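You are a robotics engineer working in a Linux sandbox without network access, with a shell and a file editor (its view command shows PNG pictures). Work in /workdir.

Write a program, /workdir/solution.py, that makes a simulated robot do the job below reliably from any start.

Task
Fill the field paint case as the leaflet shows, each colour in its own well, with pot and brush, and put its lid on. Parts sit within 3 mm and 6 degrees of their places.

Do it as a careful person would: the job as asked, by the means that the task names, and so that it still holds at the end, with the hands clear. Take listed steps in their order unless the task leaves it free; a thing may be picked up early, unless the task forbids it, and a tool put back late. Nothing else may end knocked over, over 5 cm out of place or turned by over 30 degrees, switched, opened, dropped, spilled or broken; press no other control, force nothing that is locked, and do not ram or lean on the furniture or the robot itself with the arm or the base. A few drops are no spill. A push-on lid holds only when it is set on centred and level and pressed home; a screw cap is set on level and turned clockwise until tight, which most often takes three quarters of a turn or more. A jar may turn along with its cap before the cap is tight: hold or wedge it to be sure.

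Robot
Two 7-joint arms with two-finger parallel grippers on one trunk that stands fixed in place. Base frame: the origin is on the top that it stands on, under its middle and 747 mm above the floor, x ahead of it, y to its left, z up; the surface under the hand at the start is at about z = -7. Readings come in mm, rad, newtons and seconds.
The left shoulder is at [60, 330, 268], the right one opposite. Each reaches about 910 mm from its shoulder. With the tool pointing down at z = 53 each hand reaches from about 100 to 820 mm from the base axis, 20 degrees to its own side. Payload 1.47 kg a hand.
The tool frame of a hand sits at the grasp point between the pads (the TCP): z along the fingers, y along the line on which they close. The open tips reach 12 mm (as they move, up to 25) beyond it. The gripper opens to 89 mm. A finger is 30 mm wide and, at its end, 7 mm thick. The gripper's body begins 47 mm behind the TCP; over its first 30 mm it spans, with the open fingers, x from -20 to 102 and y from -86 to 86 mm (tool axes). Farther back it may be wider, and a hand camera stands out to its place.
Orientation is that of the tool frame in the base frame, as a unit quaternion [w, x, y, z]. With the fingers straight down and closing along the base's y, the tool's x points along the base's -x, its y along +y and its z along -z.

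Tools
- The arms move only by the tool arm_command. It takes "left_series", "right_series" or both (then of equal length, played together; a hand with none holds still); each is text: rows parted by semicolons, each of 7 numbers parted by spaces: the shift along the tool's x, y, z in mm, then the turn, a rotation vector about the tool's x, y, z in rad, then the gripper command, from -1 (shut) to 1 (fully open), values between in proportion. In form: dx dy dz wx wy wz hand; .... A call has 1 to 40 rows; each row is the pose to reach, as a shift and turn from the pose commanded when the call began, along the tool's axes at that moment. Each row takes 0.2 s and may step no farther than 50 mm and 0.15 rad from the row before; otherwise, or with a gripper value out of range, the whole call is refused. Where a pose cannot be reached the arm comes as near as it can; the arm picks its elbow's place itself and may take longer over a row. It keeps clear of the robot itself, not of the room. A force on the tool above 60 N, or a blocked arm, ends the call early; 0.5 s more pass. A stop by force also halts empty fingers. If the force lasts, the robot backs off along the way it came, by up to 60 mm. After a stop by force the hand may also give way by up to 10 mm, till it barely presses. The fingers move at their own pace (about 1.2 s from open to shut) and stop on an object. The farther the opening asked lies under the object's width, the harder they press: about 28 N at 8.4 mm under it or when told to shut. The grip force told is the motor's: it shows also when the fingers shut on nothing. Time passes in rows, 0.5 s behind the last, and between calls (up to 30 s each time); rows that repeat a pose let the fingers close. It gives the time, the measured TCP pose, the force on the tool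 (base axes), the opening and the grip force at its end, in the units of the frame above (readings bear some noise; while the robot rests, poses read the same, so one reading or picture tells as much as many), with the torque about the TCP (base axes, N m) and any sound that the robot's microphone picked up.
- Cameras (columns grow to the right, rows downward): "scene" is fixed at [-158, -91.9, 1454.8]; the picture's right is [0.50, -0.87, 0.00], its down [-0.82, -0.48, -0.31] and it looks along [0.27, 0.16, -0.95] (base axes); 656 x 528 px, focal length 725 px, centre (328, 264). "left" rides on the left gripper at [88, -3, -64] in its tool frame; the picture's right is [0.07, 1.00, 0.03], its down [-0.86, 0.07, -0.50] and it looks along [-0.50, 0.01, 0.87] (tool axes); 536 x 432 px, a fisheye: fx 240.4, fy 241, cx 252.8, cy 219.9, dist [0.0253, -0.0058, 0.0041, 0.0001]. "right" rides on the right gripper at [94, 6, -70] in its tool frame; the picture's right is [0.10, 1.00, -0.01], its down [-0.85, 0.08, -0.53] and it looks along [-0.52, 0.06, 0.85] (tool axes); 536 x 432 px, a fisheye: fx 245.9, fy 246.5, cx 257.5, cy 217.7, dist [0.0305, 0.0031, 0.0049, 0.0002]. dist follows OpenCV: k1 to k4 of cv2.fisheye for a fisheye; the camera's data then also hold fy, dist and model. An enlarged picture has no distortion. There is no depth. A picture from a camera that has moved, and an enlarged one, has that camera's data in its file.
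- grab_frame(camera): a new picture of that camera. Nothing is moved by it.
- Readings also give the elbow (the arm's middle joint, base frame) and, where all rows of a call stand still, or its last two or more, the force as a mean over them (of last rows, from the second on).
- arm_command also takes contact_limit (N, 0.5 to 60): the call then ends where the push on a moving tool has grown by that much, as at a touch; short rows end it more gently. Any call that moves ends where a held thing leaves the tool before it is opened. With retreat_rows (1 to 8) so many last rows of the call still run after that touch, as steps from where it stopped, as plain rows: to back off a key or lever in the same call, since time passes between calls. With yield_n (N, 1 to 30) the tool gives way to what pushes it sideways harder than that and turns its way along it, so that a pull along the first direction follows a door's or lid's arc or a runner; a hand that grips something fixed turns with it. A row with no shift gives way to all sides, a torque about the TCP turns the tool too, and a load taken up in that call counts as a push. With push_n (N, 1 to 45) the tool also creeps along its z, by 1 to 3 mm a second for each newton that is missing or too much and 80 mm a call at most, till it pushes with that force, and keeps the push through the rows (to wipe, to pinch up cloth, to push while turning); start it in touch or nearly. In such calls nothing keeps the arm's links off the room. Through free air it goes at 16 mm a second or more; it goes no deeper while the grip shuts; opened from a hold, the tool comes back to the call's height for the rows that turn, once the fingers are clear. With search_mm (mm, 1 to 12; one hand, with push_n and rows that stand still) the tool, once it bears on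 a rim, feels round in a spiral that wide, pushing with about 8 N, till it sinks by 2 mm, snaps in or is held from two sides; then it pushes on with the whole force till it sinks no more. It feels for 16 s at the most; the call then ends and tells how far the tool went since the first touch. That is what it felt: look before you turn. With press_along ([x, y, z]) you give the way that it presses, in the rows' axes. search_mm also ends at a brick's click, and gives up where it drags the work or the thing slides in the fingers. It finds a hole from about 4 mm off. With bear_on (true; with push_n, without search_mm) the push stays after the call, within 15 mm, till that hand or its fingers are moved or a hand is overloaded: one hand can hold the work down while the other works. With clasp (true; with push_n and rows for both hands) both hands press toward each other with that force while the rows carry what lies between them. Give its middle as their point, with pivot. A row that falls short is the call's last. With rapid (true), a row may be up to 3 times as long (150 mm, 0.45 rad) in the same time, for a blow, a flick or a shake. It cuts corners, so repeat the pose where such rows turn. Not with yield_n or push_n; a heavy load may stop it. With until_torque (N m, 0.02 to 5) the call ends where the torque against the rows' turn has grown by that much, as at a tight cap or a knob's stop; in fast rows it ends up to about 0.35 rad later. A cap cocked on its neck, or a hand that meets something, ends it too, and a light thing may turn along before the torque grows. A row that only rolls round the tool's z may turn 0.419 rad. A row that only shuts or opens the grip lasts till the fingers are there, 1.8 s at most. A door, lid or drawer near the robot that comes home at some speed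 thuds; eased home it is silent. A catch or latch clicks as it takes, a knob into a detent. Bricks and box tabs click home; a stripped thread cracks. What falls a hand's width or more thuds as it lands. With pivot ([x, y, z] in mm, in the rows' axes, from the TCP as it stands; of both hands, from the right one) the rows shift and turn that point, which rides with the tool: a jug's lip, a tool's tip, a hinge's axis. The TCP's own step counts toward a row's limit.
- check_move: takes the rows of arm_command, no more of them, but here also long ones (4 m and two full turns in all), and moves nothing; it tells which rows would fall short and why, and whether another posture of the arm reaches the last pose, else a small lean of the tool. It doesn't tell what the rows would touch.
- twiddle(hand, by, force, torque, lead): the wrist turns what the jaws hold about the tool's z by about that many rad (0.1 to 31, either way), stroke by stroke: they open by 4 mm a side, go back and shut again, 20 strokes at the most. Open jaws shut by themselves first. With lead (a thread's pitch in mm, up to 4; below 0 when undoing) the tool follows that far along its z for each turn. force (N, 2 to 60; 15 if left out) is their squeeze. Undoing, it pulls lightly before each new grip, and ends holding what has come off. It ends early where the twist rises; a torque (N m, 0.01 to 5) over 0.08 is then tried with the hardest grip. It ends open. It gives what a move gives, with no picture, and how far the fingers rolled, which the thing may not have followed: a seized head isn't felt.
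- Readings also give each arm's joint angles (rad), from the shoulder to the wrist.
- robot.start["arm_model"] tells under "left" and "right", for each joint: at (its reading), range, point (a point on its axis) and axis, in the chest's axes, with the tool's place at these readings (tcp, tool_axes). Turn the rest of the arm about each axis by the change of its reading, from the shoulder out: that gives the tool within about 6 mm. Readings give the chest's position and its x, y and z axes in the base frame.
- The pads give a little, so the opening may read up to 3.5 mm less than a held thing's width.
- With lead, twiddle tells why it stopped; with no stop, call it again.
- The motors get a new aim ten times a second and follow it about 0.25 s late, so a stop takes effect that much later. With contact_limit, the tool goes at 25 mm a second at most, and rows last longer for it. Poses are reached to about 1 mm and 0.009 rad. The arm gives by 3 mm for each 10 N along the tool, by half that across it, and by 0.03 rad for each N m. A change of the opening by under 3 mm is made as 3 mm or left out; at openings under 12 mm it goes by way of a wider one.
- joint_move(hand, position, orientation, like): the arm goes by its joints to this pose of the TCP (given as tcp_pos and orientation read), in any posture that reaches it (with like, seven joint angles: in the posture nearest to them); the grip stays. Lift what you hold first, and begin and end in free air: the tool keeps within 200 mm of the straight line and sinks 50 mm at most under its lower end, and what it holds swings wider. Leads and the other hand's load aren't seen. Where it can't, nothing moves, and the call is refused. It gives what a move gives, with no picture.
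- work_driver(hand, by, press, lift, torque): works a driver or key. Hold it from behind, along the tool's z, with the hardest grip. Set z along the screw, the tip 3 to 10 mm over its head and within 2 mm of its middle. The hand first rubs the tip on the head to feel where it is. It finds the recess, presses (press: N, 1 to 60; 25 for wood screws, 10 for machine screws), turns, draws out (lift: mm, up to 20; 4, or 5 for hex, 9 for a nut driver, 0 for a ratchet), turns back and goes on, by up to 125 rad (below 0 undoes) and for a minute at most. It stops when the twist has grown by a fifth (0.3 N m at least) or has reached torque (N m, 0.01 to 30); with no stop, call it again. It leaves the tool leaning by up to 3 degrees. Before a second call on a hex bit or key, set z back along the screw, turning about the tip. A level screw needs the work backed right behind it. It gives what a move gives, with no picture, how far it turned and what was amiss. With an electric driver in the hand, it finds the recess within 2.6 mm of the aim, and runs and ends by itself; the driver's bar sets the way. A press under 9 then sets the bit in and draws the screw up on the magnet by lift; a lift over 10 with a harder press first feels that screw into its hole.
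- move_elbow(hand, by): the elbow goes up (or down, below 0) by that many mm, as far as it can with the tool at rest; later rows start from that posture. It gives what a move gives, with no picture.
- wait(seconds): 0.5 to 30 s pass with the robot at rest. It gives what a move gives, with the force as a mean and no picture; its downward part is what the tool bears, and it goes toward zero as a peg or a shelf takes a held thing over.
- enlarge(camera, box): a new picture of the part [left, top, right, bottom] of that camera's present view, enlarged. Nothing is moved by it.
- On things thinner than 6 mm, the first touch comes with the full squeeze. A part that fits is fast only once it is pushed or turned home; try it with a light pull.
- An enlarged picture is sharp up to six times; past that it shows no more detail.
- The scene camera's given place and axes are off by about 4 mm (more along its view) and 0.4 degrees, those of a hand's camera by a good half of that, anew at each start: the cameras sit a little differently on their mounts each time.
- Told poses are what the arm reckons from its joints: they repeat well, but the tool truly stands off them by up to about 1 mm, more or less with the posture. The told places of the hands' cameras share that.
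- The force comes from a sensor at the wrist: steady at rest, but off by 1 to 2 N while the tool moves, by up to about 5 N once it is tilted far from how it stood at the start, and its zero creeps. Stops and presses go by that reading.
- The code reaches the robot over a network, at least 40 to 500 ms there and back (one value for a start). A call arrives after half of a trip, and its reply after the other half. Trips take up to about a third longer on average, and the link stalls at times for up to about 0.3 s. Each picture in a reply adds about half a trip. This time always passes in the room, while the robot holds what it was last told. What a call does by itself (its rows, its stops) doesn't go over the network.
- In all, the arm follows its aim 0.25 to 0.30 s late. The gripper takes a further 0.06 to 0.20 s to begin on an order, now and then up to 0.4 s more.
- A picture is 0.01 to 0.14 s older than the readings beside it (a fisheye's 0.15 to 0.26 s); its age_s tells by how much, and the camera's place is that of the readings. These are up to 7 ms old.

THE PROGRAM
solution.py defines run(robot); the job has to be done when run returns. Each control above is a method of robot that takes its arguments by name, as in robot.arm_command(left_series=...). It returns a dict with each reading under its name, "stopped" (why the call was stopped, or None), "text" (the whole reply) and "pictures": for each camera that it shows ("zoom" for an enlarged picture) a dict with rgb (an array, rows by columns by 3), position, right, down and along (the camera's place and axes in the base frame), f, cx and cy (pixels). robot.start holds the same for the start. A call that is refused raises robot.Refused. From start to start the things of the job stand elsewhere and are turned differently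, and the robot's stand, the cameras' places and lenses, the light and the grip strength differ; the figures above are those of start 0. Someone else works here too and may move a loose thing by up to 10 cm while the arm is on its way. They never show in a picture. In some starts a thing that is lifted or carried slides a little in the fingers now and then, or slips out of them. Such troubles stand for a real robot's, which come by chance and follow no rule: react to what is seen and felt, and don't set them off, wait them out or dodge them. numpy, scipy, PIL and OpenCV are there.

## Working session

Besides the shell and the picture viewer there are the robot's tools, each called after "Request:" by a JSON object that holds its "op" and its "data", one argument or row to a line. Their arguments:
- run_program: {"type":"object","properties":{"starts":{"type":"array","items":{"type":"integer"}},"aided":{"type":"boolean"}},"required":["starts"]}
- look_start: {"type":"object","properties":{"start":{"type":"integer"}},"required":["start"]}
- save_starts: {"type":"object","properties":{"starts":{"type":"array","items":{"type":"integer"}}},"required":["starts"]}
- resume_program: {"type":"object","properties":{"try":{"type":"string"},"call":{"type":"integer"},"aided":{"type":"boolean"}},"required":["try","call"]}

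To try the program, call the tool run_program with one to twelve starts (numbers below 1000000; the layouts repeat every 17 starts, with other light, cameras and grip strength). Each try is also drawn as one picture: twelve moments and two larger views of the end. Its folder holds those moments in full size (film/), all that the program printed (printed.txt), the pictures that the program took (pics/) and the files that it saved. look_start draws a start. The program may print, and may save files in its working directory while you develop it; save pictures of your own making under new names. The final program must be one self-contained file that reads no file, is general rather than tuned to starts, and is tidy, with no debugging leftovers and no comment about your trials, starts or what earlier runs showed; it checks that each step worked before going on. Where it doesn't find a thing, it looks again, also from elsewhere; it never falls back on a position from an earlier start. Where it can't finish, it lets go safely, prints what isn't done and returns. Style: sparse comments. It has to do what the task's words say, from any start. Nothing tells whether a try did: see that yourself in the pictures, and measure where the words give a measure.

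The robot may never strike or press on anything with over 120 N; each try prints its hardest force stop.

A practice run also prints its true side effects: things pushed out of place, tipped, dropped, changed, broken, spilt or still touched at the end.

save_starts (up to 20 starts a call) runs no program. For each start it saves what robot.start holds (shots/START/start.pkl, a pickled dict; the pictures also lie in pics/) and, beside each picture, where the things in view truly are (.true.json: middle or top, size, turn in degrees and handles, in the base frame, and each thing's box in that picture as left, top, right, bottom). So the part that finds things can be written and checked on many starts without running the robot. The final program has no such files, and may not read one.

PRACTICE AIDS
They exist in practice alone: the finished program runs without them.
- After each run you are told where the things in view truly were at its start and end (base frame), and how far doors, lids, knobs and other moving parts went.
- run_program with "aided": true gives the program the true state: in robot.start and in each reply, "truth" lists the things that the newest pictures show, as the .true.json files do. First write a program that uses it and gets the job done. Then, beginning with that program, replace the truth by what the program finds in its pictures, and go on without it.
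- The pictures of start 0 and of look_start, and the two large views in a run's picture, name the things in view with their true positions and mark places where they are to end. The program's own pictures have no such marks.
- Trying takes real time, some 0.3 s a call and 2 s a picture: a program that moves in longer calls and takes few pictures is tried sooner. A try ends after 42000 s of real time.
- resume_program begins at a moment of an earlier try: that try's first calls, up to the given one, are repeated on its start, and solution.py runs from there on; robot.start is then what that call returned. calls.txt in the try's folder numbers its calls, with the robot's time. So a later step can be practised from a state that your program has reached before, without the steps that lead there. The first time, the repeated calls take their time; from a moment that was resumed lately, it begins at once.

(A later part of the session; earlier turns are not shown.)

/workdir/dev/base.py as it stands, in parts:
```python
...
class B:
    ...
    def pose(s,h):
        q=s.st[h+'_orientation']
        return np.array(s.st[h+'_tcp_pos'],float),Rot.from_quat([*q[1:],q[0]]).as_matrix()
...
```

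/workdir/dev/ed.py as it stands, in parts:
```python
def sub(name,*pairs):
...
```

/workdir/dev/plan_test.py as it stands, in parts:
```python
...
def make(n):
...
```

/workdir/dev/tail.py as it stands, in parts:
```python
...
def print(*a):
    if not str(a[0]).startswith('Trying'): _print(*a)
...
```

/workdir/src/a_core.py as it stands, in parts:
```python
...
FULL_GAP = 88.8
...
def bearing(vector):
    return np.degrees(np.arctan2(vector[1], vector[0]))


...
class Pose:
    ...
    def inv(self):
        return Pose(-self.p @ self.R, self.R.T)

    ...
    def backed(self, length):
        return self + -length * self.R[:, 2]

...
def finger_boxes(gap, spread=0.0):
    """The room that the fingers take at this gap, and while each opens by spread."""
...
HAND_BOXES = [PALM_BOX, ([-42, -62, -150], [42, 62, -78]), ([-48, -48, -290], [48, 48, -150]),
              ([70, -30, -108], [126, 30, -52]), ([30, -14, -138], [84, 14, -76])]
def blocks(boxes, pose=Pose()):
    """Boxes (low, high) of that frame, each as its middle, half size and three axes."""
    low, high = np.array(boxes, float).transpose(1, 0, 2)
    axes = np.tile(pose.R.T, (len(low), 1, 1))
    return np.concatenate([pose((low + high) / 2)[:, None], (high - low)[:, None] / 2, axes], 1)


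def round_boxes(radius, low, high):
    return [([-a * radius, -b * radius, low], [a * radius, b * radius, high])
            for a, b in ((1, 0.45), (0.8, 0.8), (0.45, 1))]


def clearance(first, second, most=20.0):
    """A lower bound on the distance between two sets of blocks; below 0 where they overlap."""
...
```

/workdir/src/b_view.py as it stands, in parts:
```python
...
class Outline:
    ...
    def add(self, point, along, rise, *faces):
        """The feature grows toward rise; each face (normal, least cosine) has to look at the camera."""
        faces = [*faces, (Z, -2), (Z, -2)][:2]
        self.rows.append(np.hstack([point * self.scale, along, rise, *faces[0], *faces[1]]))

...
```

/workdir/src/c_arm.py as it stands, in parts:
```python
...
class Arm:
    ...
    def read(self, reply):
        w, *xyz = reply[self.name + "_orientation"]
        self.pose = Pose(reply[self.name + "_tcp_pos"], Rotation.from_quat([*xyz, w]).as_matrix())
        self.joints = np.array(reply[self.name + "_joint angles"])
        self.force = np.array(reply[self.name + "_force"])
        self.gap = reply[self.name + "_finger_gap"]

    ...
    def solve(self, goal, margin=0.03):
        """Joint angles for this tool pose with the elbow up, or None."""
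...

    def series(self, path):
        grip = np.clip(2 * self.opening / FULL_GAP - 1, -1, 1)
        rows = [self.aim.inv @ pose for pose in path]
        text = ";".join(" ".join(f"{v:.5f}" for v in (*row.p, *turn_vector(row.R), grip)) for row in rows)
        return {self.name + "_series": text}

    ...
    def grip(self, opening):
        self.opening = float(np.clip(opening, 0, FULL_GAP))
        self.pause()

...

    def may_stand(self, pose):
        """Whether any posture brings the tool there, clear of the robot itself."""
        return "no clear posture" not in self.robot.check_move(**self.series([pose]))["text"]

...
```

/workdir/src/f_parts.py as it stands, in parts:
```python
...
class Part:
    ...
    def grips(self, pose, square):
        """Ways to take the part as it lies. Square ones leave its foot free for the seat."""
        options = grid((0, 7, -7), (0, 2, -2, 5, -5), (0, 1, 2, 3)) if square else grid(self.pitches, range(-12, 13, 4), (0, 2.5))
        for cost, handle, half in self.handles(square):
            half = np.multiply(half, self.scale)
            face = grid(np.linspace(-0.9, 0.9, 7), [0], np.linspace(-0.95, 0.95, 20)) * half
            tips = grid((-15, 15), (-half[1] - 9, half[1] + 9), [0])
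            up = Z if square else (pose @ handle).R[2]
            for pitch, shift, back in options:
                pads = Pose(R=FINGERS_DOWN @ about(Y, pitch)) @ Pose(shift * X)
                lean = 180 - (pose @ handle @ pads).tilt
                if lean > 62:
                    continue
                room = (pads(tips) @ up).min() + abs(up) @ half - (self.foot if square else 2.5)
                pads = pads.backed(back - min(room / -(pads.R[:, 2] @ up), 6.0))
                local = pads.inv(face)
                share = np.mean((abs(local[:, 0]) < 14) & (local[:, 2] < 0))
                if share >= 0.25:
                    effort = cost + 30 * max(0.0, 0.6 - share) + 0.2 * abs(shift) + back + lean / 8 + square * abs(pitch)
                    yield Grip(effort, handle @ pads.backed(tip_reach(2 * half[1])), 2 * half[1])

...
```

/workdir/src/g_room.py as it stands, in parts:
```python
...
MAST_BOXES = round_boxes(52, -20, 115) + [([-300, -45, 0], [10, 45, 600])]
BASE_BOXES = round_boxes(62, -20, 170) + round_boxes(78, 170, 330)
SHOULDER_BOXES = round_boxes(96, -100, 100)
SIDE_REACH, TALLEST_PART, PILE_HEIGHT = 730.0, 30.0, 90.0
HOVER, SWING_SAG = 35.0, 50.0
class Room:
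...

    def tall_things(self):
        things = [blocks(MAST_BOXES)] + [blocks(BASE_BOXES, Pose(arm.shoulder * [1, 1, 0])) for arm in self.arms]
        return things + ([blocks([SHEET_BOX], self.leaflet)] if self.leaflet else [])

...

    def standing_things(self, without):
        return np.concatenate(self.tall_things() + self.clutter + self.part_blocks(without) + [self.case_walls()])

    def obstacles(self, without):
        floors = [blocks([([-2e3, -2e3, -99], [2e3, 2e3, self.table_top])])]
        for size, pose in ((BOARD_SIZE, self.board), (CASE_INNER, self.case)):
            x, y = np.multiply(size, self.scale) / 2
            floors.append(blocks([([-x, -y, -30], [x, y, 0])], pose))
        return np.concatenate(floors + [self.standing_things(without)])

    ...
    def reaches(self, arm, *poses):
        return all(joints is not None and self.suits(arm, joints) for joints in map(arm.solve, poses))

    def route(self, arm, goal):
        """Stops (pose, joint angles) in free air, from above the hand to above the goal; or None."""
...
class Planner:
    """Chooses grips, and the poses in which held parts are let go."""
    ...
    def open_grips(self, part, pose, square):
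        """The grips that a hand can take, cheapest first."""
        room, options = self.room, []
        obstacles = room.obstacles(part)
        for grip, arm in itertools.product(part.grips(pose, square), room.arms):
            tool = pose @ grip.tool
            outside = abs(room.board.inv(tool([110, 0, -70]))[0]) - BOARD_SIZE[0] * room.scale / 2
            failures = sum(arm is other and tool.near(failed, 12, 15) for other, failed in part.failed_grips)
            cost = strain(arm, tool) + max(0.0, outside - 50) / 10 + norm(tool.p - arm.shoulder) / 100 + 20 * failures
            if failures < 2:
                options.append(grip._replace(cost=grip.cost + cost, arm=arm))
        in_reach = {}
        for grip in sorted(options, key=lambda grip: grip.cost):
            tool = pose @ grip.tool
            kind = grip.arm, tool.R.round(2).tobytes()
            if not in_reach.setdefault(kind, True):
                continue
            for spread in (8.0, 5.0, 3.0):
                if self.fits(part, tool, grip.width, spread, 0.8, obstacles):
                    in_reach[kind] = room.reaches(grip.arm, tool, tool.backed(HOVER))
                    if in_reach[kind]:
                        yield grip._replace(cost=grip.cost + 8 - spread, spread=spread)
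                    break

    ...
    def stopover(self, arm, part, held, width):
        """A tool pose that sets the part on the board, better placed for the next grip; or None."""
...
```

```bash
cd /workdir && cat src/i_job.py; cat dev/tail.py dev/lib.py dev/plan_test.py dev/ed.py dev/exp6.py dev/sum.py
```

```text
# ---------------------------------------------------------------- the job

class Job:
    def __init__(self, robot):
        self.room = Room([Arm(robot, "right"), Arm(robot, "left")])
        self.scout, self.planner = Scout(self.room), Planner(self.room)
        self.pans = []
        self.corner_sides = itertools.cycle(np.array([(1, 1), (-1, -1), (1, -1), (-1, 1)], float))

    def insist(self, step, *arguments):
        """Do a step of the preparation; after trouble, find the case anew and start it over."""
        for _ in range(4):
            try:
                if self.room.case_in_doubt:
                    self.scout.find_case()
                return step(*arguments)
            except Trouble as trouble:
                self.recover(trouble)
                self.room.case_in_doubt = True
        raise GiveUp("the work place cannot be made out")

    def calibrate_both(self):
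        room = self.room
        better, other = sorted(room.arms, key=lambda arm: abs(norm((room.case.p - arm.shoulder)[:2]) - 430))
        self.scout.calibrate(better)
        self.scout.calibrate(other, room.scale)

    def prepare(self):
        room, scout = self.room, self.scout
        self.insist(self.calibrate_both)
        colours, tip_to_pot = self.insist(scout.read_leaflet)
        self.pans = [Pan(number, room.scale, colour) for number, colour in enumerate(colours)]
        room.parts = self.pans + [Brush(room.scale, tip_to_pot), Pot(room.scale), Lid(room.scale)]
        sightings = self.insist(scout.survey)
        costs = np.array([self.colour_costs(seen) - 0.3 * seen.quality for seen in sightings]).reshape(-1, len(WELLS))
        for found, number in zip(*linear_sum_assignment(costs)):
            pan, seen = self.pans[number], sightings[found]
            scout.record(pan, seen)
            note("assign", pan.name, pan.pose.p, pan.pose.tilt, seen.quality, seen.colour, pan.colour)
            pan.colour = pan.colour if seen.colour is None else seen.colour

    def colour_costs(self, seen):
        if seen.colour is None:
            return np.full(len(self.pans), 0.2)
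        return colour_gaps([seen.colour], [pan.colour for pan in self.pans])[0]

    def could_be(self, part, seen):
        """Whether the sighting is of this part rather than of another pan."""
        if not isinstance(part, Pan):
            return True
        costs = self.colour_costs(seen)
        taken = any(norm(self.room.place(pan).p - seen.pose.p) < 8 for pan in self.pans if not pan.lost and pan is not part)
        return not taken and costs[self.pans.index(part)] < costs.min() + 0.06

    def sighting(self, arm, part, give):
        return next((seen for seen in self.scout.examine(arm, part, part.pose, give) if self.could_be(part, seen)), None)

    def believe(self, part, seen):
        if seen is None:
            part.lost = True
            raise Trouble(f"the {part.name} is not where it was")
        self.scout.record(part, seen)

    def see(self, arm, part):
        """Look closely where the part should be."""
        self.believe(part, self.sighting(arm, part, part.give))

    def study(self, part):
        """Look at the part from two sides."""
        sightings = []
        for side in (-1, 1):
            arm = self.scout.face(part.pose.p, 170 + norm(part.high), side * np.array([50, 80, 25, 110, 0]))
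            seen = arm and self.sighting(arm, part, NEARBY)
            sightings += [seen] if seen else []
        if sightings:
            self.believe(part, part.crossed(sightings))

    def search(self, part):
        """Look for a lost part, first near its last place, then over the whole table."""
        room, scout = self.room, self.scout
        last = (part.pose or room.case).at_height(room.board_top).p
        looks = [(np.maximum(last, [100, -2e3, -2e3]), look) for look in LOOKS]
        for second_look in (False, True):
            places = sorted(scout.table_places(second_look), key=lambda place: norm(place - last))
            looks += [(place, LOOKS[second_look]) for place in places]
        for target, look in looks:
            for _, seen in scout.scan(target, [part], *look)[1]:
                if part.lost and self.could_be(part, seen):
                    scout.record(part, seen)
                elif seen.colour is not None:
                    other = self.pans[self.colour_costs(seen).argmin()]
                    if other is not part and not other.seated:
                        scout.record(other, seen)
            if not part.lost:
                return
        raise GiveUp(f"the {part.name} is nowhere to be seen")

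    def choose_grip(self, part):
        barred = []
        for grip in self.planner.grips_for(part):
            arm, tool = grip.arm, part.pose @ grip.tool
            if any(arm is other and tool.near(pose, 8, 8) for other, pose in barred):
                continue
            if self.room.route(arm, tool.backed(HOVER)):
                self.scout.park(self.room.other(arm))
                if arm.may_stand(tool):
                    return grip
            note("no stand", arm.name, grip.cost)
            barred.append((arm, tool))
        part.lost, part.failed_grips = True, []
        raise Trouble(f"there is no room to take the {part.name}")

    def pick(self, part):
        """Take the part; gives the arm that holds it, or None if it sits in its place already."""
        grip = self.choose_grip(part)
        arm, planned = grip.arm, part.pose
        note("grip", part.name, arm.name, grip.cost, grip.width, grip.spread, rel(Pose(R=FINGERS_DOWN), grip.tool))
        part.failed_grips.append((arm, planned @ grip.tool))
        if not self.scout.travel(arm, (planned @ grip.tool).backed(HOVER)):
            raise Trouble(f"there is no way to the {part.name}")
        arm.grip(max(grip.width + 24, 50))
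        self.see(arm, part)
        if self.room.in_case(part.pose.p) and self.confirm(arm, part):
            return None
        tool = part.pose @ grip.tool
        if not planned.near(part.pose, 8, 8) or not self.planner.fits(part, tool, grip.width, grip.spread, -0.5):
            part.failed_grips.pop()
            raise Trouble(f"the {part.name} lies otherwise than it seemed")
        if not arm.can_follow([tool.backed(20), tool]):
            raise Trouble(f"the {arm.name} hand cannot get at the {part.name}")
        arm.opening = grip.width + 2 * grip.spread
        arm.move(tool.backed(22), tool.backed(22))
        arm.approach(tool)
        arm.grip(0)
        note("gap", arm.gap, arm.force)
        if not part.thickness - 3.5 < arm.gap < grip.width + 3:
            arm.grip(grip.width + 2 * grip.spread)
            raise Trouble(f"the fingers missed the {part.name}")
        part.failed_grips.pop()
        arm.part, arm.held, arm.width = part, grip.tool.inv, grip.width
        arm.move(tool + 6 * Z, tool + HOVER * Z, mm=10)
        return arm

    def see_held(self, arm):
        """Look how the part sits in the fingers."""
        part = arm.part
        arm.pause()
        view = arm.look(part.surroundings(arm.pose @ arm.held), masked=False)
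        guess = view.tool @ arm.held
        seen = part.fit(view, guess, part.give)
        if seen.quality < 0.55:
            pads = view.tool @ Pose((tip_reach(arm.width) - 4) * Z)
            slips = [pads @ Pose([x, 0, z], about(Y, pitch)) @ pads.inv @ guess
                     for x, z, pitch in grid((-5, 0, 5), (0, 4), part.slip_pitches)]
            seen = max([seen] + [part.fit(view, slip, part.give) for slip in slips], key=lambda seen: seen.quality)
        note("held", part.name, seen.quality, rel(guess, part.like(seen.pose, guess)), arm.gap)
        if seen.quality > part.likely:
            arm.held = view.tool.inv @ part.like(seen.pose, guess)
        if arm.gap < part.thickness - 3.5:
            raise Trouble(f"the {part.name} has slipped out")
        return seen.quality > part.likely and abs(arm.gap - arm.width) < 3.5

    def let_go(self, arm, spread):
        arm.part.pose, arm.part = arm.pose @ arm.held, None
        arm.grip(arm.width + 2 * spread)
        arm.move(arm.aim.backed(10), arm.aim.backed(HOVER), mm=10)
        arm.grip(max(arm.width + 24, 50))

    def set_down(self, arm):
        """Put the held part on a free spot of the board, to take it anew."""
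        part = arm.part
        tool = self.planner.stopover(arm, part, arm.held, arm.width)
        if tool is None or not self.scout.travel(arm, tool + 45 * Z):
            raise Trouble(f"there is no place to set the {part.name} down")
        note("stopover", tool.p, tool.tilt, (tool @ arm.held).tilt)
        arm.approach(tool + 6 * Z)
        arm.move(tool + -3 * Z, mm=1.5, contact_limit=3)
        self.let_go(arm, 6.0)

    def seat(self, arm):
        """Carry the held part over its seat and put it in; tells whether it can go in as it is held."""
        room, part = self.room, arm.part
        for _ in range(3):
            seating = self.planner.seating(arm, part, arm.held, arm.width)
            hover = seating and room.case @ seating[1] @ arm.held.inv @ Pose(part.vantage)
            if not seating or not (arm.aim.near(hover, 12, 5) or self.scout.travel(arm, hover)):
                return False
            held, case = arm.held, room.case
            if not self.see_held(arm):
                return False
            self.scout.see_case(arm)
            seating = self.planner.seating(arm, part, arm.held, arm.width)
            if seating and held.near(arm.held, 3, 4) and case.near(room.case, 6, 3):
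                self.insert(arm, room.case @ seating[1])
                return True
        return False

    def insert(self, arm, place):
        part = arm.part
        entry, *path = [place @ pose @ arm.held.inv for pose in part.way_in(next(self.corner_sides))]

        def stands_out():
            foot = corners(part.low, part.high * [1, 1, 0] + part.low * Z)
            return ((place.inv @ arm.pose @ arm.held)(foot) - foot)[:, 2].mean()

        arm.approach(entry)
        arm.move(*path, mm=0.8, degrees=1.5)
        note("insert", part.name, stands_out(), arm.force, rel(place, arm.pose @ arm.held))
        if stands_out() > 1.5:
            arm.move(*[place.spun(yaw) @ place.inv @ path[-1] for yaw in (2, -2, 0)], degrees=0.7)
            note("wiggle", stands_out(), arm.force, rel(place, arm.pose @ arm.held))
        if stands_out() > 1.5:
            raise Trouble(f"the {part.name} did not go in")
        if part.push:
            arm.move(path[-1] + -(0.3 * part.push + 0.1 * part.push) * Z, mm=1.0, contact_limit=part.push)
            note("pressed", stands_out(), arm.force, arm.gap)
            arm.move(arm.aim.at_height(arm.pose.p[2]), mm=3.0)
        self.let_go(arm, 2.5)
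        part.pose = part.like(self.room.case @ part.seat, part.pose)
        self.see(arm, part)
        self.confirm(arm, part)

    def confirm(self, arm, part):
        """Whether the part, as just seen, sits in its place."""
        part.seated = True
        try:
            if not isinstance(part, Lid):
                self.scout.see_case(arm)
        finally:
            part.seated = part.sits(self.room.case)
        note("SEATED" if part.seated else "ASKEW", part.name, rel(self.room.case @ part.seat, part.like(part.pose, self.room.case @ part.seat)))
        return part.seated

    def recover(self, trouble):
        """Note what has left the fingers, and lift the hands clear."""
        print(f"Trying again: {trouble}")
        note("TROUBLE", str(trouble))
        for arm in self.room.arms:
            if arm.parked:
                continue
            with suppress(Trouble):
                arm.play([arm.aim] * 4)
            if arm.part and arm.gap < arm.part.thickness - 3.5:
                arm.part.pose, arm.part.lost, arm.part = arm.pose @ arm.held, True, None
            if clearance(arm.body(arm.aim), self.room.keep_out(arm)) < 0:
                with suppress(Trouble):
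                    arm.move(arm.aim + 25 * Z if arm.part else arm.aim.backed(25), mm=10)

    def try_once(self, part, look_first):
        room = self.room
        arm = room.carrier
        if room.case_in_doubt:
            with suppress(Trouble):
                self.scout.find_case()
        if arm is None:
            if room.case_in_doubt:
                raise GiveUp("the case is nowhere to be seen")
            if part.lost:
                self.search(part)
            if look_first:
                self.study(part)
            arm = self.pick(part)
        if arm and (room.case_in_doubt or not self.seat(arm)):
            self.see_held(arm)
            self.set_down(arm)

    def put_in(self, part):
        for attempt in range(14):
            try:
                self.try_once(part, attempt > 0 or isinstance(part, Brush))
            except Trouble as trouble:
                self.recover(trouble)
            if part.seated:
                return
        raise GiveUp(f"the {part.name} would not go into its place")

    def inspect(self, parts):
        """Look from above whether these parts still sit in their places."""
        room = self.room
        arm = self.scout.face(room.case.p, 190, pitches=(-10, 0, -20, 10, 20, -30))
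        if arm is None:
            raise Trouble("no camera gets above the case")
        self.scout.see_case(arm)
        for part in parts:
            part.pose = room.place(part)
            seen = self.sighting(arm, part, SAME_HEIGHT)
            if seen:
                self.scout.record(part, seen)
            part.seated = bool(seen) and part.sits(room.case)
            note("inspect", part.name, "ok" if part.seated else "ASKEW", rel(room.case @ part.seat, part.like(part.pose, room.case @ part.seat)))

    def work(self):
        self.prepare()
        *contents, lid = self.room.parts
        for part in contents:
            self.put_in(part)
        self.insist(self.inspect, contents)
        for part in contents + [lid]:
            if not part.seated:
                self.put_in(part)
        for arm in self.room.arms:
            self.scout.park(arm)


def run(robot):
    job = Job(robot)
    job.work()


# ---- dev recorder
import pickle as _pk, time as _tm, traceback as _tb, resource as _rs
np.set_printoptions(precision=2, suppress=True, linewidth=170)
def rel(a, b):
    d = a.inv @ b; return np.r_[d.p, np.degrees(turn_vector(d.R))].round(1)
def note(*a):
    _print('#%d t%.0f' % (len(REC.log), REC.t), *['%.2f' % v if isinstance(v, float) else v for v in a], file=REC.notes, flush=True)
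class Rec:
    def __init__(s, robot):
        s._r = robot; s.start = robot.start; s.Refused = robot.Refused; s.log = []; s.truth = {}; s.t = 0; s._t(robot.start); s.notes = open('notes.txt', 'w')
    def _t(s, r):
        for t in r.get('truth') or []: s.truth[t['name']] = t
        s.t = r.get('t', s.t)
    def __getattr__(s, n):
        f = getattr(s._r, n)
        def g(**k):
            try: r = f(**k)
            except s.Refused as e:
                s.log.append((n, k, str(e))); note('REFUSED', n, e); raise
            s.log.append((n, k, {a: ({c: {x: y for x, y in p.items() if x != 'rgb'} for c, p in b.items()} if a == 'pictures' else b) for a, b in r.items()})); s._t(r)
            if r.get('stopped') and 'as was asked' not in r['stopped']: note('STOP', r['stopped'][:150])
            if n == 'check_move' and 'fall short' in r['text']: note('CHECK', r['text'][:200].replace('\n', ' '))
            if r.get('sound'): note('SOUND', r['sound'])
            return r
        return g
_run = run
_print = print
def print(*a):
    if not str(a[0]).startswith('Trying'): _print(*a)
def run(robot):
    global REC
    REC = Rec(robot); t = _tm.time()
    try: _run(REC)
    except Exception: note(_tb.format_exc()); print(_tb.format_exc()[-120:])
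    finally:
        _pk.dump((dict(robot.start), REC.log), open('log.pkl', 'wb')); print('real %.0f s, cpu %.0f s, %d MB' % (_tm.time() - t, _tm.process_time(), _rs.getrusage(0).ru_maxrss / 1e3))
import glob,sys,pickle
sys.path.insert(0,'/workdir/dev')
from mont import mont
from tr import truth
exec(''.join(open(f).read() for f in sorted(glob.glob('/workdir/src/*.py'))))
np.set_printoptions(precision=2,suppress=True,linewidth=170)
class Fake:
    Refused=KeyError
    def __init__(s,n): s.start=pickle.load(open(f'/workdir/shots/{n}/start.pkl','rb'))
def load_view(k):
    v=View(k,Pose(*k['cam']),Pose(*k['tool'])); v.hidden=np.unpackbits(k['hidden'])[:v.hidden.size].reshape(v.hidden.shape).copy(); v.tag=k['tag']; v.raw=k['rgb']; v.arm=k['arm']; return v
class End(BaseException): pass
class Replay:
    """feeds a run's recorded replies; VIEWS[call] = View"""
    class Refused(Exception): pass
    def __init__(s,run,upto=10**6):
        s.run=run; s.start,s.log=pickle.load(open(run+'/log.pkl','rb')); s.n=0; s.upto=upto
        s.pics=iter(sorted(glob.glob(run+'/pics/*_zoom.png'),key=lambda f:int(f.split('/')[-1].split('_')[0])))
    def __getattr__(s,name):
        def f(**k):
            if s.n>=min(len(s.log),s.upto): raise End('end')
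            n,k0,r=s.log[s.n]; s.n+=1
            if n!=name: raise End(f'diverged at {s.n}: {n} vs {name}')
            if isinstance(r,str): raise s.Refused(r)
            if name=='enlarge': r=dict(r,pictures={'zoom':dict(r['pictures']['zoom'],rgb=cv2.imread(next(s.pics))[:,:,::-1].copy())})
            return r
        return f
def replay(run,upto=10**6,own=True,show=False,keep=0,extra=''):
    """own: use the run's solution.py, else the present one. Gives globals, with ROOM, VIEWS, FRAMES (locals by function name)."""
    text=open(run+'/solution.py' if own else '/workdir/solution.py').read().split('# ---- dev recorder')[0]
    R=Replay(run,upto); G={'VIEWS':{}}; exec(compile(text+extra,'sol','exec'),G)
    G['rel']=rel; G['note']=lambda *a: show and print('#%d'%R.n,*['%.2f'%v if isinstance(v,float) else v for v in a])
    init=G['View'].__init__; rinit=G['Room'].__init__
    def i2(self,p,*a):
        init(self,p,*a); self.raw=p['rgb']
        if R.n>=keep: G['VIEWS'][R.n]=self
    def r2(self,*a): rinit(self,*a); G['ROOM']=self
    G['View'].__init__=i2; G['Room'].__init__=r2
    try: G['run'](R)
    except End as e:
        print(e); tb=e.__traceback__; G['FRAMES']={}
        while tb: G['FRAMES'][tb.tb_frame.f_code.co_name]=dict(tb.tb_frame.f_locals); tb=tb.tb_next
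    return G
def rel(a, b):
    d = a.inv @ b; return np.r_[d.p, np.degrees(turn_vector(d.R))].round(1)
def draw(v,outline=None,pose=None,reach=0.5):
    im=v.raw.copy(); im[v.hidden>0]//=2
    if outline:
        for q in v.project(pose(outline.visible(pose.inv(v.camera.p))[0])): cv2.circle(im,(int(q[0]*16),int(q[1]*16)),12,(255,0,0),-1,shift=4)
        for q in outline.match(v,pose,reach)[1]: cv2.circle(im,(int(q[0]*16),int(q[1]*16)),12,(0,255,0),-1,shift=4)
    return im
exec(open('/workdir/dev/lib.py').read())
import time
def note(*a): pass
NAMES='yellow orange red pink purple blue teal green beige brown grey black'.split()
CASES={0:(281,46,-91),1:(286,306,-94),10:(306,130,-102),11:(280,40,-93),12:(278,-48,-80),13:(326,-90,-79),14:(305,348,-91)}
def make(n):
    T={}
    for k in range(n,37,17): T={**truth(k),**T}
    room=Room([Arm(Fake(n),k) for k in ('right','left')]); lid=T['paint case lid']; s=room.scale=lid['size'][0]/246
    room.board_top=lid['foot_top_z'][0]; room.table_top=room.board_top-10.5*s
    if n in CASES: x,y,a=CASES[n]; room.case=Pose([x,y,0]).spun(a)
    elif 'field paint case' in T: room.case=Pose(T['field paint case']['centre']).spun(T['field paint case']['yaw'])
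    elif 'paint work board' in T: room.case=Pose(T['paint work board']['centre']).spun(T['paint work board']['yaw'])@Pose([-33*s,-66*s,0])
    else: room.case=Pose(T['paint case leaflet']['centre']).spun(T['paint case leaflet']['yaw'])@Pose([-33*s,-337,0])
    room.case=room.case.at_height(room.board_top+8.7*s); room.board=room.case@Pose(np.array([33,66,-8.7])*s); room.leaflet=room.case@Pose([168,264,26],about(X,60))
    room.parts=[Pan(k,s,None) for k in range(12)]+[Brush(s,True),Pot(s),Lid(s)]
    for p,name in zip(room.parts,[f'large {c} paint pan' for c in NAMES]+['red travel brush','steel water pot','paint case lid']):
        if name not in T: continue
        t=T[name]; p.pose=Pose(t['centre']).spun(t['yaw']); p.lost=False; p.t=t
        if t['tilt']>80: p.pose=p.pose@Pose(R=about(Y,90))
        if 'brush' not in name: p.pose=p.pose+(room.floor(p.pose.p)-p.pose(corners(p.low,p.high))[:,2].min())*Z
        if 5<t['tilt']<80: p.pose=p.pose.at_height(room.board_top+6)
    return room
def go(room,a,goal):
    r=room.route(a,goal); a.aim=goal; a.joints=a.solve(goal); return '' if r else 'NOROUTE'
if __name__=='__main__':
  for n in map(int,sys.argv[1:]):
    room=make(n); pl=Planner(room); out=[]; t0=time.time()
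    for p in room.parts:
        txt=''
        for k in range(3):
            if p.lost: break
            g=next(pl.grips_for(p),None)
            if g is None: txt+='NONE%s'%p.pose.p.round(); break
            txt+=g.arm.name[0]+'%d'%g.cost
            a=g.arm; txt+=go(room,a,(p.pose@g.tool).backed(HOVER)); a.part,a.held,a.gap=p,g.tool.inv,g.width; a.aim=p.pose@g.tool+HOVER*Z; a.joints=a.solve(a.aim)
            if a.joints is None: txt+='NOLIFT'; a.joints=a.solve(p.pose@g.tool)
            st=pl.seating(g.arm,p,p.like(g.tool.inv,Pose(R=FINGERS_DOWN)) if isinstance(p,Brush) else g.tool.inv,g.width)
            if st: txt+=go(room,a,room.case@st[1]@a.held.inv+HOVER*Z); a.part=None; a.gap=56; break
            tool=pl.stopover(g.arm,p,g.tool.inv,g.width); txt+='(%d,%d lean%d)>'%(*p.pose.p[:2],180-(p.pose@g.tool).tilt)
            txt+=go(room,a,tool+45*Z); a.part=None; a.gap=56
            p.pose=(tool@g.tool.inv).levelled().at_height(room.board_top-p.low[2])
        p.seated=True; p.lost=False; out.append(txt)
    print(n,*out,'%.0fs'%(time.time()-t0),flush=True)
def sub(name,*pairs):
    import glob
    p=glob.glob('/workdir/src/'+name+'*.py')[0]; s=open(p).read()
    for pair in pairs:
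        if len(pair)==2:
            assert s.count(pair[0])==1,(s.count(pair[0]),pair[0]); s=s.replace(*pair)
        else:
            a=s.index(pair[0]); b=s.index(pair[1],a+1) if pair[1] else len(s); s=s[:a]+pair[2]+s[b:]
    open(p,'w').write(s)

def work(self):
    self.prepare()
    for part in self.room.parts[8:9] + self.room.parts[12:]:
        self.put_in(part)
    for arm in self.room.arms:
        self.scout.park(arm)
Job.work = work
import sys,glob,re
for d in sorted(glob.glob('/workdir/runs/%03d_*'%int(sys.argv[1]))):
    if len(sys.argv)>2 and d.split('start')[-1] not in sys.argv[2:]: continue
    L=open(d+'/notes.txt').read().splitlines(); print('==',d.split('/')[-1],'seated',sum('SEATED' in l for l in L),L[-1][:80])
    last=None;n=0
    for l in L:
        if re.search('TROUBLE|ASKEW|STOP|REFUSED|SOUND|wiggle|stopover|Error',l):
            key=l.split(' ',2)[-1]
            if key!=last and n<25: print('  ',l[:130]); n+=1
            last=key
```

```bash
cd /workdir && cat dev/exp5.py; cat runs/020_start2/notes.txt | tail -60; cat runs/020_start2/printed.txt | tail -50
```

```text
def run(robot):
    job = Job(robot); room = job.room
    job.scout.find_case()
    for arm in room.arms: job.scout.park(arm)
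    out = []
    for gap in (88, 40):
      for arm in room.arms: arm.grip(gap)
      for arm, d, lean, cam, roll in itertools.product(room.arms, (-18, 39, 70, 96, 129), (10, 20, 30, 40, 50), (1, -1), (0, 15, -15)):
        if lean > 30 and cam == 1 or (roll and (gap == 88 or d == 39)): continue
        R = about(Z, d) @ about(Y, lean) @ about(X, roll) @ about(Z, 90 + 90 * cam) @ FINGERS_DOWN
        pose = Pose([122, -254, -4 + 15 * np.sin(np.radians(lean))], R).backed(23)
        out.append((gap, arm.name, d, lean, cam, roll, arm.solve(pose), robot.check_move(**arm.series([pose]))["text"]))
    import pickle; pickle.dump(out, open('out.pkl', 'wb'))
#206 t25 CHECK left hand would fall short: row 1 (row 1: the arm would meet the other arm; short by 162.0 mm and 0.663 rad; no clear posture reaches the last pose from here)
#207 t25 CHECK left hand would fall short: row 1 (row 1: joint 7 at its end (1 is at the shoulder); short by 66.0 mm and 0.279 rad; no clear posture reaches the last pose from here)
#208 t25 CHECK left hand would fall short: row 1 (row 1: the arm would meet the robot's body; short by 30.0 mm and 0.035 rad; no clear posture reaches the last pose from here)
#209 t25 CHECK left hand would fall short: row 1 (row 1: the arm would meet the other arm; short by 56.0 mm and 0.052 rad; no clear posture reaches the last pose from here)
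#210 t25 CHECK left hand would fall short: row 1 (row 1: the arm would meet the robot's body; short by 5.0 mm and 0.0 rad; no clear posture reaches the last pose from here)
#211 t25 CHECK left hand would fall short: row 1 (row 1: the arm would meet the robot's body; short by 99.0 mm and 0.419 rad; no clear posture reaches the last pose from here)
#212 t25 CHECK left hand would fall short: row 1 (row 1: the arm would meet the other arm; short by 153.0 mm and 0.611 rad; no clear posture reaches the last pose from here)
#213 t25 CHECK left hand would fall short: row 1 (row 1: the arm would meet the robot's body; short by 71.0 mm and 0.314 rad; no clear posture reaches the last pose from here)
#214 t25 CHECK left hand would fall short: row 1 (row 1: joint 7 at its end (1 is at the shoulder); short by 93.0 mm and 0.384 rad; no clear posture reaches the last pose from here)
#215 t25 CHECK left hand would fall short: row 1 (row 1: the arm would meet the other arm; short by 142.0 mm and 0.576 rad; no clear posture reaches the last pose from here)
#216 t25 CHECK left hand would fall short: row 1 (row 1: joint 7 at its end (1 is at the shoulder); short by 77.0 mm and 0.349 rad; no clear posture reaches the last pose from here)
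#217 t25 CHECK left hand would fall short: row 1 (row 1: joint 7 at its end (1 is at the shoulder); short by 97.0 mm and 0.401 rad; no clear posture reaches the last pose from here)
#218 t25 CHECK left hand would fall short: row 1 (row 1: joint 7 at its end (1 is at the shoulder); short by 112.0 mm and 0.454 rad; no clear posture reaches the last pose from here)
#219 t25 CHECK left hand would fall short: row 1 (row 1: joint 7 at its end (1 is at the shoulder); short by 84.0 mm and 0.367 rad; another posture of the arm reaches the last pose)
#220 t25 CHECK left hand would fall short: row 1 (row 1: the arm would meet the other arm; short by 36.0 mm and 0.035 rad; no clear posture reaches the last pose from here; it does with the tool turned by [-0.192, -
#221 t25 CHECK left hand would fall short: row 1 (row 1: the arm would meet the robot's body; short by 62.0 mm and 0.227 rad; no clear posture reaches the last pose from here; it does with the tool turned by [-0.524
#223 t25 CHECK left hand would fall short: row 1 (row 1: the arm would meet the robot's body; short by 38.0 mm and 0.14 rad; no clear posture reaches the last pose from here; it does with the tool turned by [-0.506,
#225 t25 CHECK left hand would fall short: row 1 (row 1: the arm would meet the robot's body; short by 11.0 mm and 0.035 rad; no clear posture reaches the last pose from here; it does with the tool turned by [-0.175
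#228 t25 CHECK left hand would fall short: row 1 (row 1: the arm would meet the other arm; short by 27.0 mm and 0.052 rad; no clear posture reaches the last pose from here; it does with the tool turned by [-0.244, -
#229 t25 CHECK left hand would fall short: row 1 (row 1: the arm would meet the other arm; short by 8.0 mm and 0.017 rad; no clear posture reaches the last pose from here; it does with the tool turned by [0.087, 0.2
#230 t25 CHECK left hand would fall short: row 1 (row 1: the arm would meet the robot's body; short by 8.0 mm and 0.017 rad; no clear posture reaches the last pose from here; it does with the tool turned by [-0.227,
#231 t25 CHECK left hand would fall short: row 1 (row 1: the arm would meet the robot's body; short by 56.0 mm and 0.157 rad; no clear posture reaches the last pose from here; it does with the tool turned by [-0.489
#232 t25 CHECK left hand would fall short: row 1 (row 1: the arm would meet the robot's body; short by 38.0 mm and 0.105 rad; no clear posture reaches the last pose from here; it does with the tool turned by [-0.471
#233 t25 CHECK left hand would fall short: row 1 (row 1: the arm would meet the robot's body; short by 66.0 mm and 0.192 rad; no clear posture reaches the last pose from here; it does with the tool turned by [-0.489
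#237 t25 CHECK left hand would fall short: row 1 (row 1: the arm would meet the robot's body; short by 36.0 mm and 0.105 rad; no clear posture reaches the last pose from here; it does with the tool turned by [-0.471
#238 t25 CHECK left hand would fall short: row 1 (row 1: the arm would meet the robot's body; short by 21.0 mm and 0.07 rad; no clear posture reaches the last pose from here; it does with the tool turned by [-0.227,
#239 t25 CHECK left hand would fall short: row 1 (row 1: the arm would meet the robot's body; short by 44.0 mm and 0.122 rad; no clear posture reaches the last pose from here; it does with the tool turned by [-0.489
#243 t25 CHECK left hand would fall short: row 1 (row 1: the arm would meet the robot's body; short by 10.0 mm and 0.035 rad; no clear posture reaches the last pose from here; it does with the tool turned by [-0.227
#245 t25 CHECK left hand would fall short: row 1 (row 1: the arm would meet the robot's body; short by 15.0 mm and 0.035 rad; no clear posture reaches the last pose from here; it does with the tool turned by [-0.244
#252 t25 CHECK left hand would fall short: row 1 (row 1: the arm would meet the other arm; short by 26.0 mm and 0.07 rad; no clear posture reaches the last pose from here; it does with the tool turned by [-0.035, 0.
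#254 t25 CHECK left hand would fall short: row 1 (row 1: the arm would meet the robot's body; short by 26.0 mm and 0.07 rad; no clear posture reaches the last pose from here; it does with the tool turned by [-0.384,
#255 t25 CHECK left hand would fall short: row 1 (row 1: the arm would meet the other arm; short by 24.0 mm and 0.052 rad; no clear posture reaches the last pose from here; it does with the tool turned by [-0.524, -
#256 t25 CHECK left hand would fall short: row 1 (row 1: the arm would meet the robot's body; short by 3.0 mm and 0.0 rad; no clear posture reaches the last pose from here; it does with the tool turned by [-0.244, -
#257 t25 CHECK left hand would fall short: row 1 (row 1: the arm would meet the robot's body; short by 53.0 mm and 0.122 rad; no clear posture reaches the last pose from here)
#260 t25 CHECK left hand would fall short: row 1 (row 1: the arm would meet the robot's body; short by 27.0 mm and 0.07 rad; no clear posture reaches the last pose from here; it does with the tool turned by [-0.017,
#261 t25 CHECK left hand would fall short: row 1 (row 1: the arm would meet the robot's body; short by 18.0 mm and 0.035 rad; no clear posture reaches the last pose from here; it does with the tool turned by [-0.209
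#263 t25 CHECK left hand would fall short: row 1 (row 1: the arm would meet the robot's body; short by 42.0 mm and 0.087 rad; no clear posture reaches the last pose from here; it does with the tool turned by [-0.384
#266 t25 CHECK left hand would fall short: row 1 (row 1: the arm would meet the robot's body; short by 24.0 mm and 0.07 rad; another posture of the arm reaches the last pose)
#267 t25 CHECK left hand would fall short: row 1 (row 1: the arm would meet the robot's body; short by 4.0 mm and 0.017 rad; no clear posture reaches the last pose from here; it does with the tool turned by [-0.175,
#269 t25 CHECK left hand would fall short: row 1 (row 1: the arm would meet the robot's body; short by 27.0 mm and 0.052 rad; no clear posture reaches the last pose from here; it does with the tool turned by [-0.192
#272 t25 CHECK left hand would fall short: row 1 (row 1: the arm would meet the robot's body; short by 4.0 mm and 0.017 rad; no clear posture reaches the last pose from here; it does with the tool turned by [-0.192,
#276 t25 CHECK left hand would fall short: row 1 (row 1: the arm would meet the robot's body; short by 62.0 mm and 0.209 rad; no clear posture reaches the last pose from here)
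#277 t25 CHECK left hand would fall short: row 1 (row 1: the arm would meet the robot's body; short by 15.0 mm and 0.052 rad; no clear posture reaches the last pose from here)
#278 t25 CHECK left hand would fall short: row 1 (row 1: the arm would meet the robot's body; short by 115.0 mm and 0.384 rad; no clear posture reaches the last pose from here)
#279 t25 CHECK left hand would fall short: row 1 (row 1: the arm would meet the other arm; short by 57.0 mm and 0.087 rad; no clear posture reaches the last pose from here)
#280 t25 CHECK left hand would fall short: row 1 (row 1: the arm would meet the robot's body; short by 20.0 mm and 0.035 rad; no clear posture reaches the last pose from here)
#281 t25 CHECK left hand would fall short: row 1 (row 1: the arm would meet the other arm; short by 126.0 mm and 0.175 rad; no clear posture reaches the last pose from here)
#282 t25 CHECK left hand would fall short: row 1 (row 1: the arm would meet the robot's body; short by 63.0 mm and 0.209 rad; no clear posture reaches the last pose from here)
#283 t25 CHECK left hand would fall short: row 1 (row 1: the arm would meet the robot's body; short by 4.0 mm and 0.017 rad; no clear posture reaches the last pose from here)
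#284 t25 CHECK left hand would fall short: row 1 (row 1: the arm would meet the robot's body; short by 128.0 mm and 0.436 rad; no clear posture reaches the last pose from here)
#285 t25 CHECK left hand would fall short: row 1 (row 1: the arm would meet the robot's body; short by 27.0 mm and 0.035 rad; no clear posture reaches the last pose from here)
#286 t25 CHECK left hand would fall short: row 1 (row 1: the arm would meet the robot's body; short by 6.0 mm and 0.017 rad; no clear posture reaches the last pose from here)
#287 t25 CHECK left hand would fall short: row 1 (row 1: the arm would meet the other arm; short by 55.0 mm and 0.07 rad; no clear posture reaches the last pose from here)
#288 t25 CHECK left hand would fall short: row 1 (row 1: the arm would meet the robot's body; short by 63.0 mm and 0.209 rad; no clear posture reaches the last pose from here)
#290 t25 CHECK left hand would fall short: row 1 (row 1: the arm would meet the robot's body; short by 126.0 mm and 0.436 rad; no clear posture reaches the last pose from here)
#291 t25 CHECK left hand would fall short: row 1 (row 1: the arm would meet the robot's body; short by 14.0 mm and 0.017 rad; no clear posture reaches the last pose from here)
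#293 t25 CHECK left hand would fall short: row 1 (row 1: the arm would meet the robot's body; short by 36.0 mm and 0.052 rad; no clear posture reaches the last pose from here)
#294 t25 CHECK left hand would fall short: row 1 (row 1: the arm would meet the robot's body; short by 8.0 mm and 0.017 rad; no clear posture reaches the last pose from here)
#296 t25 CHECK left hand would fall short: row 1 (row 1: the arm would meet the robot's body; short by 30.0 mm and 0.052 rad; no clear posture reaches the last pose from here)
#299 t25 CHECK left hand would fall short: row 1 (row 1: the arm would meet the robot's body; short by 26.0 mm and 0.052 rad; no clear posture reaches the last pose from here)
real 110 s, cpu 3 s, 147 MB
```

```bash
cd /workdir && cat > /tmp/t1.py <<'EOF'
import sys; sys.argv=['x']
exec(open('/workdir/dev/plan_test.py').read().split("if __name__")[0])
room=make(2); pl=Planner(room); p=room.parts[8]
print(p.pose.p,p.pose.yaw,p.pose.tilt, room.case.p, room.case.yaw, room.board.inv(p.pose.p), room.board_top, room.table_top)
for q in room.parts[:8]: q.seated=True
for q in room.parts[9:]: print(q.name,q.pose.p if q.pose else None)
seen=set()
for k,g in enumerate(pl.open_grips(p,p.pose,False)):
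    tool=p.pose@g.tool
    key=(g.arm.name,round(180-tool.tilt),round(bearing(-tool.R[:,2])),int(np.sign(tool.R[2,0])))
    if key not in seen:
        seen.add(key); print(k,key,round(g.cost),round(g.width),g.spread, bool(pl.stopover(g.arm,p,g.tool.inv,g.width)), bool(room.route(g.arm,tool.backed(HOVER))))
EOF
python3 /tmp/t1.py
```

```text
[ 122.   -254.     -0.65] -50.99999999999999 0.0 [289.75 -96.22  12.84] -86.0 [ 112.15 -245.42   -4.65] 4.0 -6.670731707317074
pan 10 [250.    67.    10.02]
pan 11 [370.   129.    10.02]
pan 12 [275. 264.  10.]
brush [417.  19.  15.]
pot [451.   125.    14.16]
lid [ 432.   -353.     14.16]
0 ('left', 10, 39, -1) 32 21 8.0 True True
1 ('right', 30, 96, -1) 41 39 3.0 True True
```

```bash
cd /workdir && cat > /tmp/e.py <<'EOF'
exec(open('/workdir/dev/ed.py').read())
sub('g',
("BASE_BOXES = round_boxes(62, -20, 170) + round_boxes(78, 170, 330)\n",
 "BASE_BOXES = round_boxes(42, -20, 330)\nBASE_BERTH = round_boxes(62, -20, 170) + round_boxes(78, 170, 330)\n"),
("    def tall_things(self):\n        things = [blocks(MAST_BOXES)] + [blocks(BASE_BOXES, Pose",
 "    def tall_things(self, base=BASE_BERTH):\n        things = [blocks(MAST_BOXES)] + [blocks(base, Pose"),
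("    def standing_things(self, without):\n        return np.concatenate(self.tall_things() +",
 "    def standing_things(self, without, base=BASE_BERTH):\n        return np.concatenate(self.tall_things(base) +"),
("    def obstacles(self, without):","    def obstacles(self, without, base=BASE_BOXES):"),
("floors + [self.standing_things(without)])","floors + [self.standing_things(without, base)])"),
("        obstacles = room.obstacles(part)\n","        obstacles = room.obstacles(part, BASE_BERTH if square else BASE_BOXES)\n"),
)
EOF
python3 /tmp/e.py; python3 /tmp/t1.py
```

```text
[ 122.   -254.     -0.65] -50.99999999999999 0.0 [289.75 -96.22  12.84] -86.0 [ 112.15 -245.42   -4.65] 4.0 -6.670731707317074
pan 10 [250.    67.    10.02]
pan 11 [370.   129.    10.02]
pan 12 [275. 264.  10.]
brush [417.  19.  15.]
pot [451.   125.    14.16]
lid [ 432.   -353.     14.16]
0 ('left', 30, 129, 1) 22 33 5.0 True True
2 ('left', 0, -180, 0) 20 21 8.0 True True
4 ('left', 40, 129, 1) 23 33 8.0 True False
5 ('left', 10, 39, -1) 24 21 8.0 True True
9 ('left', 30, 129, -1) 29 33 5.0 True True
23 ('left', 30, -18, -1) 43 39 5.0 True True
25 ('left', 30, -18, 1) 46 39 5.0 True True
27 ('left', 40, -18, 1) 44 39 8.0 True True
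28 ('left', 40, 96, 1) 45 39 8.0 True True
29 ('left', 50, -18, 1) 46 39 8.0 True True
```

```bash
cd /workdir && cat > /tmp/t2.py <<'EOF'
import sys; sys.argv=['x']
exec(open('/workdir/dev/plan_test.py').read().split("if __name__")[0])
room=make(2); pl=Planner(room); p=room.parts[8]
for q in room.parts[:8]: q.seated=True
ob=room.obstacles(p); best={}
for g in p.grips(p.pose,False):
    tool=p.pose@g.tool
    key=(round(bearing(-tool.R[:,2])),round(180-tool.tilt),int(np.sign(tool.R[2,0])))
    if key[0] not in (39,96): continue
    hb=blocks(finger_boxes(g.width,3)+HAND_BOXES,tool)
    c=clearance(hb,ob)
    if key not in best or c>best[key][0]:
        j=min(range(len(ob)),key=lambda j:clearance(hb,ob[j:j+1])); i=min(range(len(hb)),key=lambda i:clearance(hb[i:i+1],ob))
        best[key]=(c,i,ob[j,:2].round().ravel(),[(a.name,a.solve(tool) is not None, room.reaches(a,tool,tool.backed(HOVER))) for a in room.arms])
for k in sorted(best): print(k,*best[k])
EOF
python3 /tmp/t2.py
```

```text
(39, 10, -1) 4.962019382530521 0 [   0.    0.  -53. 2000. 2000.   46.] [('right', False, False), ('left', True, True)]
(39, 10, 1) -43.86705762866214 11 [  60. -330.  155.   19.   42.  175.] [('right', False, False), ('left', True, True)]
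(39, 20, -1) -0.01651795723980598 11 [ 213. -102.   17.  125.    2.   13.] [('right', False, False), ('left', True, True)]
(39, 20, 1) -35.911291985726535 11 [  60. -330.  155.   34.   34.  175.] [('right', False, False), ('left', True, True)]
(96, 10, -1) 4.962019382530521 0 [   0.    0.  -53. 2000. 2000.   46.] [('right', False, False), ('left', False, False)]
(96, 10, 1) -4.135246156862166 11 [  60. -330.  155.   42.   19.  175.] [('right', False, False), ('left', True, True)]
(96, 20, -1) 4.849231551964763 0 [   0.    0.  -53. 2000. 2000.   46.] [('right', False, False), ('left', False, False)]
(96, 20, 1) -4.1352461568621806 11 [  60. -330.  155.   42.   19.  175.] [('right', False, False), ('left', True, True)]
(96, 30, -1) 4.665063509461099 0 [   0.    0.  -53. 2000. 2000.   46.] [('right', False, False), ('left', False, False)]
(96, 30, 1) -4.135246156862209 11 [  60. -330.  155.   42.   19.  175.] [('right', False, False), ('left', True, True)]
(96, 40, -1) -8.725976246529697 11 [   0.    0.  -53. 2000. 2000.   46.] [('right', True, True), ('left', False, False)]
(96, 40, 1) 1.1606301586746355 11 [  60. -330.  155.   42.   19.  175.] [('right', False, False), ('left', True, True)]
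(96, 50, -1) -32.08136978459819 11 [   0.    0.  -53. 2000. 2000.   46.] [('right', True, True), ('left', False, False)]
(96, 50, 1) 4.106969024216355 0 [   0.    0.  -53. 2000. 2000.   46.] [('right', False, False), ('left', True, False)]
(96, 60, -1) -54.38602590077908 11 [   0.    0.  -53. 2000. 2000.   46.] [('right', True, True), ('left', False, False)]
(96, 60, 1) -6.179401655534718 10 [ 0.  0. 48. 52. 23. 68.] [('right', False, False), ('left', True, False)]
```

```bash
cd /workdir && cat > /tmp/e.py <<'EOF'
exec(open('/workdir/dev/ed.py').read())
sub('f',("if share >= 0.25:","if share >= (0.25 if square else 0.18):"))
sub('c',
("    def series(self, path):\n        grip = np.clip(2 * self.opening / FULL_GAP - 1, -1, 1)",
 "    def series(self, path, opening=None):\n        grip = np.clip(2 * (opening or self.opening) / FULL_GAP - 1, -1, 1)"),
("    def may_stand(self, pose):","    def may_stand(self, pose, opening):"),
("self.series([pose]))[\"text\"]","self.series([pose], opening))[\"text\"]"))
sub('i',("arm.may_stand(tool):","arm.may_stand(tool, grip.width + 24):"))
EOF
python3 /tmp/e.py; python3 /tmp/t1.py | tail -n +8; python3 /tmp/t2.py | head -12
```

```text
0 ('left', 30, 129, 1) 22 33 5.0 True True
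2 ('left', 0, -180, 0) 20 21 8.0 True True
4 ('left', 40, 129, 1) 23 33 8.0 True False
5 ('left', 10, 39, -1) 24 21 8.0 True True
9 ('left', 30, 129, -1) 29 33 5.0 True True
23 ('left', 40, 39, 1) 33 21 8.0 True True
26 ('left', 50, 39, 1) 35 21 8.0 True True
27 ('left', 20, 39, -1) 36 21 8.0 True True
34 ('left', 30, -18, -1) 43 39 5.0 True True
36 ('left', 30, -18, 1) 46 39 5.0 True True
38 ('left', 40, -18, 1) 44 39 8.0 True True
39 ('left', 40, 96, 1) 45 39 8.0 True True
40 ('left', 50, -18, 1) 46 39 8.0 True True
43 ('left', 20, -18, -1) 47 39 8.0 True True
47 ('left', 20, -18, 1) 50 39 8.0 True True
(39, 10, -1) 4.962019382530521 0 [   0.    0.  -53. 2000. 2000.   46.] [('right', False, False), ('left', True, True)]
(39, 10, 1) -43.86705762866214 11 [  60. -330.  155.   19.   42.  175.] [('right', False, False), ('left', True, True)]
(39, 20, -1) 1.8191488625616614 11 [ 213. -102.   17.  125.    2.   13.] [('right', False, False), ('left', True, True)]
(39, 20, 1) -33.23245689804216 11 [  60. -330.  155.   34.   34.  175.] [('right', False, False), ('left', True, True)]
(39, 30, -1) -18.580490845652747 11 [ 213. -102.   17.  125.    2.   13.] [('right', True, True), ('left', True, True)]
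(39, 30, 1) -19.64378884018491 11 [  60. -330.  155.   34.   34.  175.] [('right', False, False), ('left', True, True)]
(39, 40, -1) -34.34730509370983 11 [ 213. -102.   17.  125.    2.   13.] [('right', True, True), ('left', True, True)]
(39, 40, 1) 1.5618310802540236 11 [  60. -330.  155.   34.   34.  175.] [('right', False, False), ('left', True, True)]
(39, 50, -1) -51.15930032393605 11 [290. -96.  -2. 120.  74.  15.] [('right', True, True), ('left', True, True)]
(39, 50, 1) 2.5 0 [   0.    0.  -53. 2000. 2000.   46.] [('right', False, False), ('left', True, True)]
(39, 60, -1) -55.14148598159317 11 [   0.    0.  -53. 2000. 2000.   46.] [('right', True, True), ('left', True, True)]
(39, 60, 1) -6.793726047440167 9 [ 213. -102.   17.  125.    2.   13.] [('right', False, False), ('left', True, True)]
```

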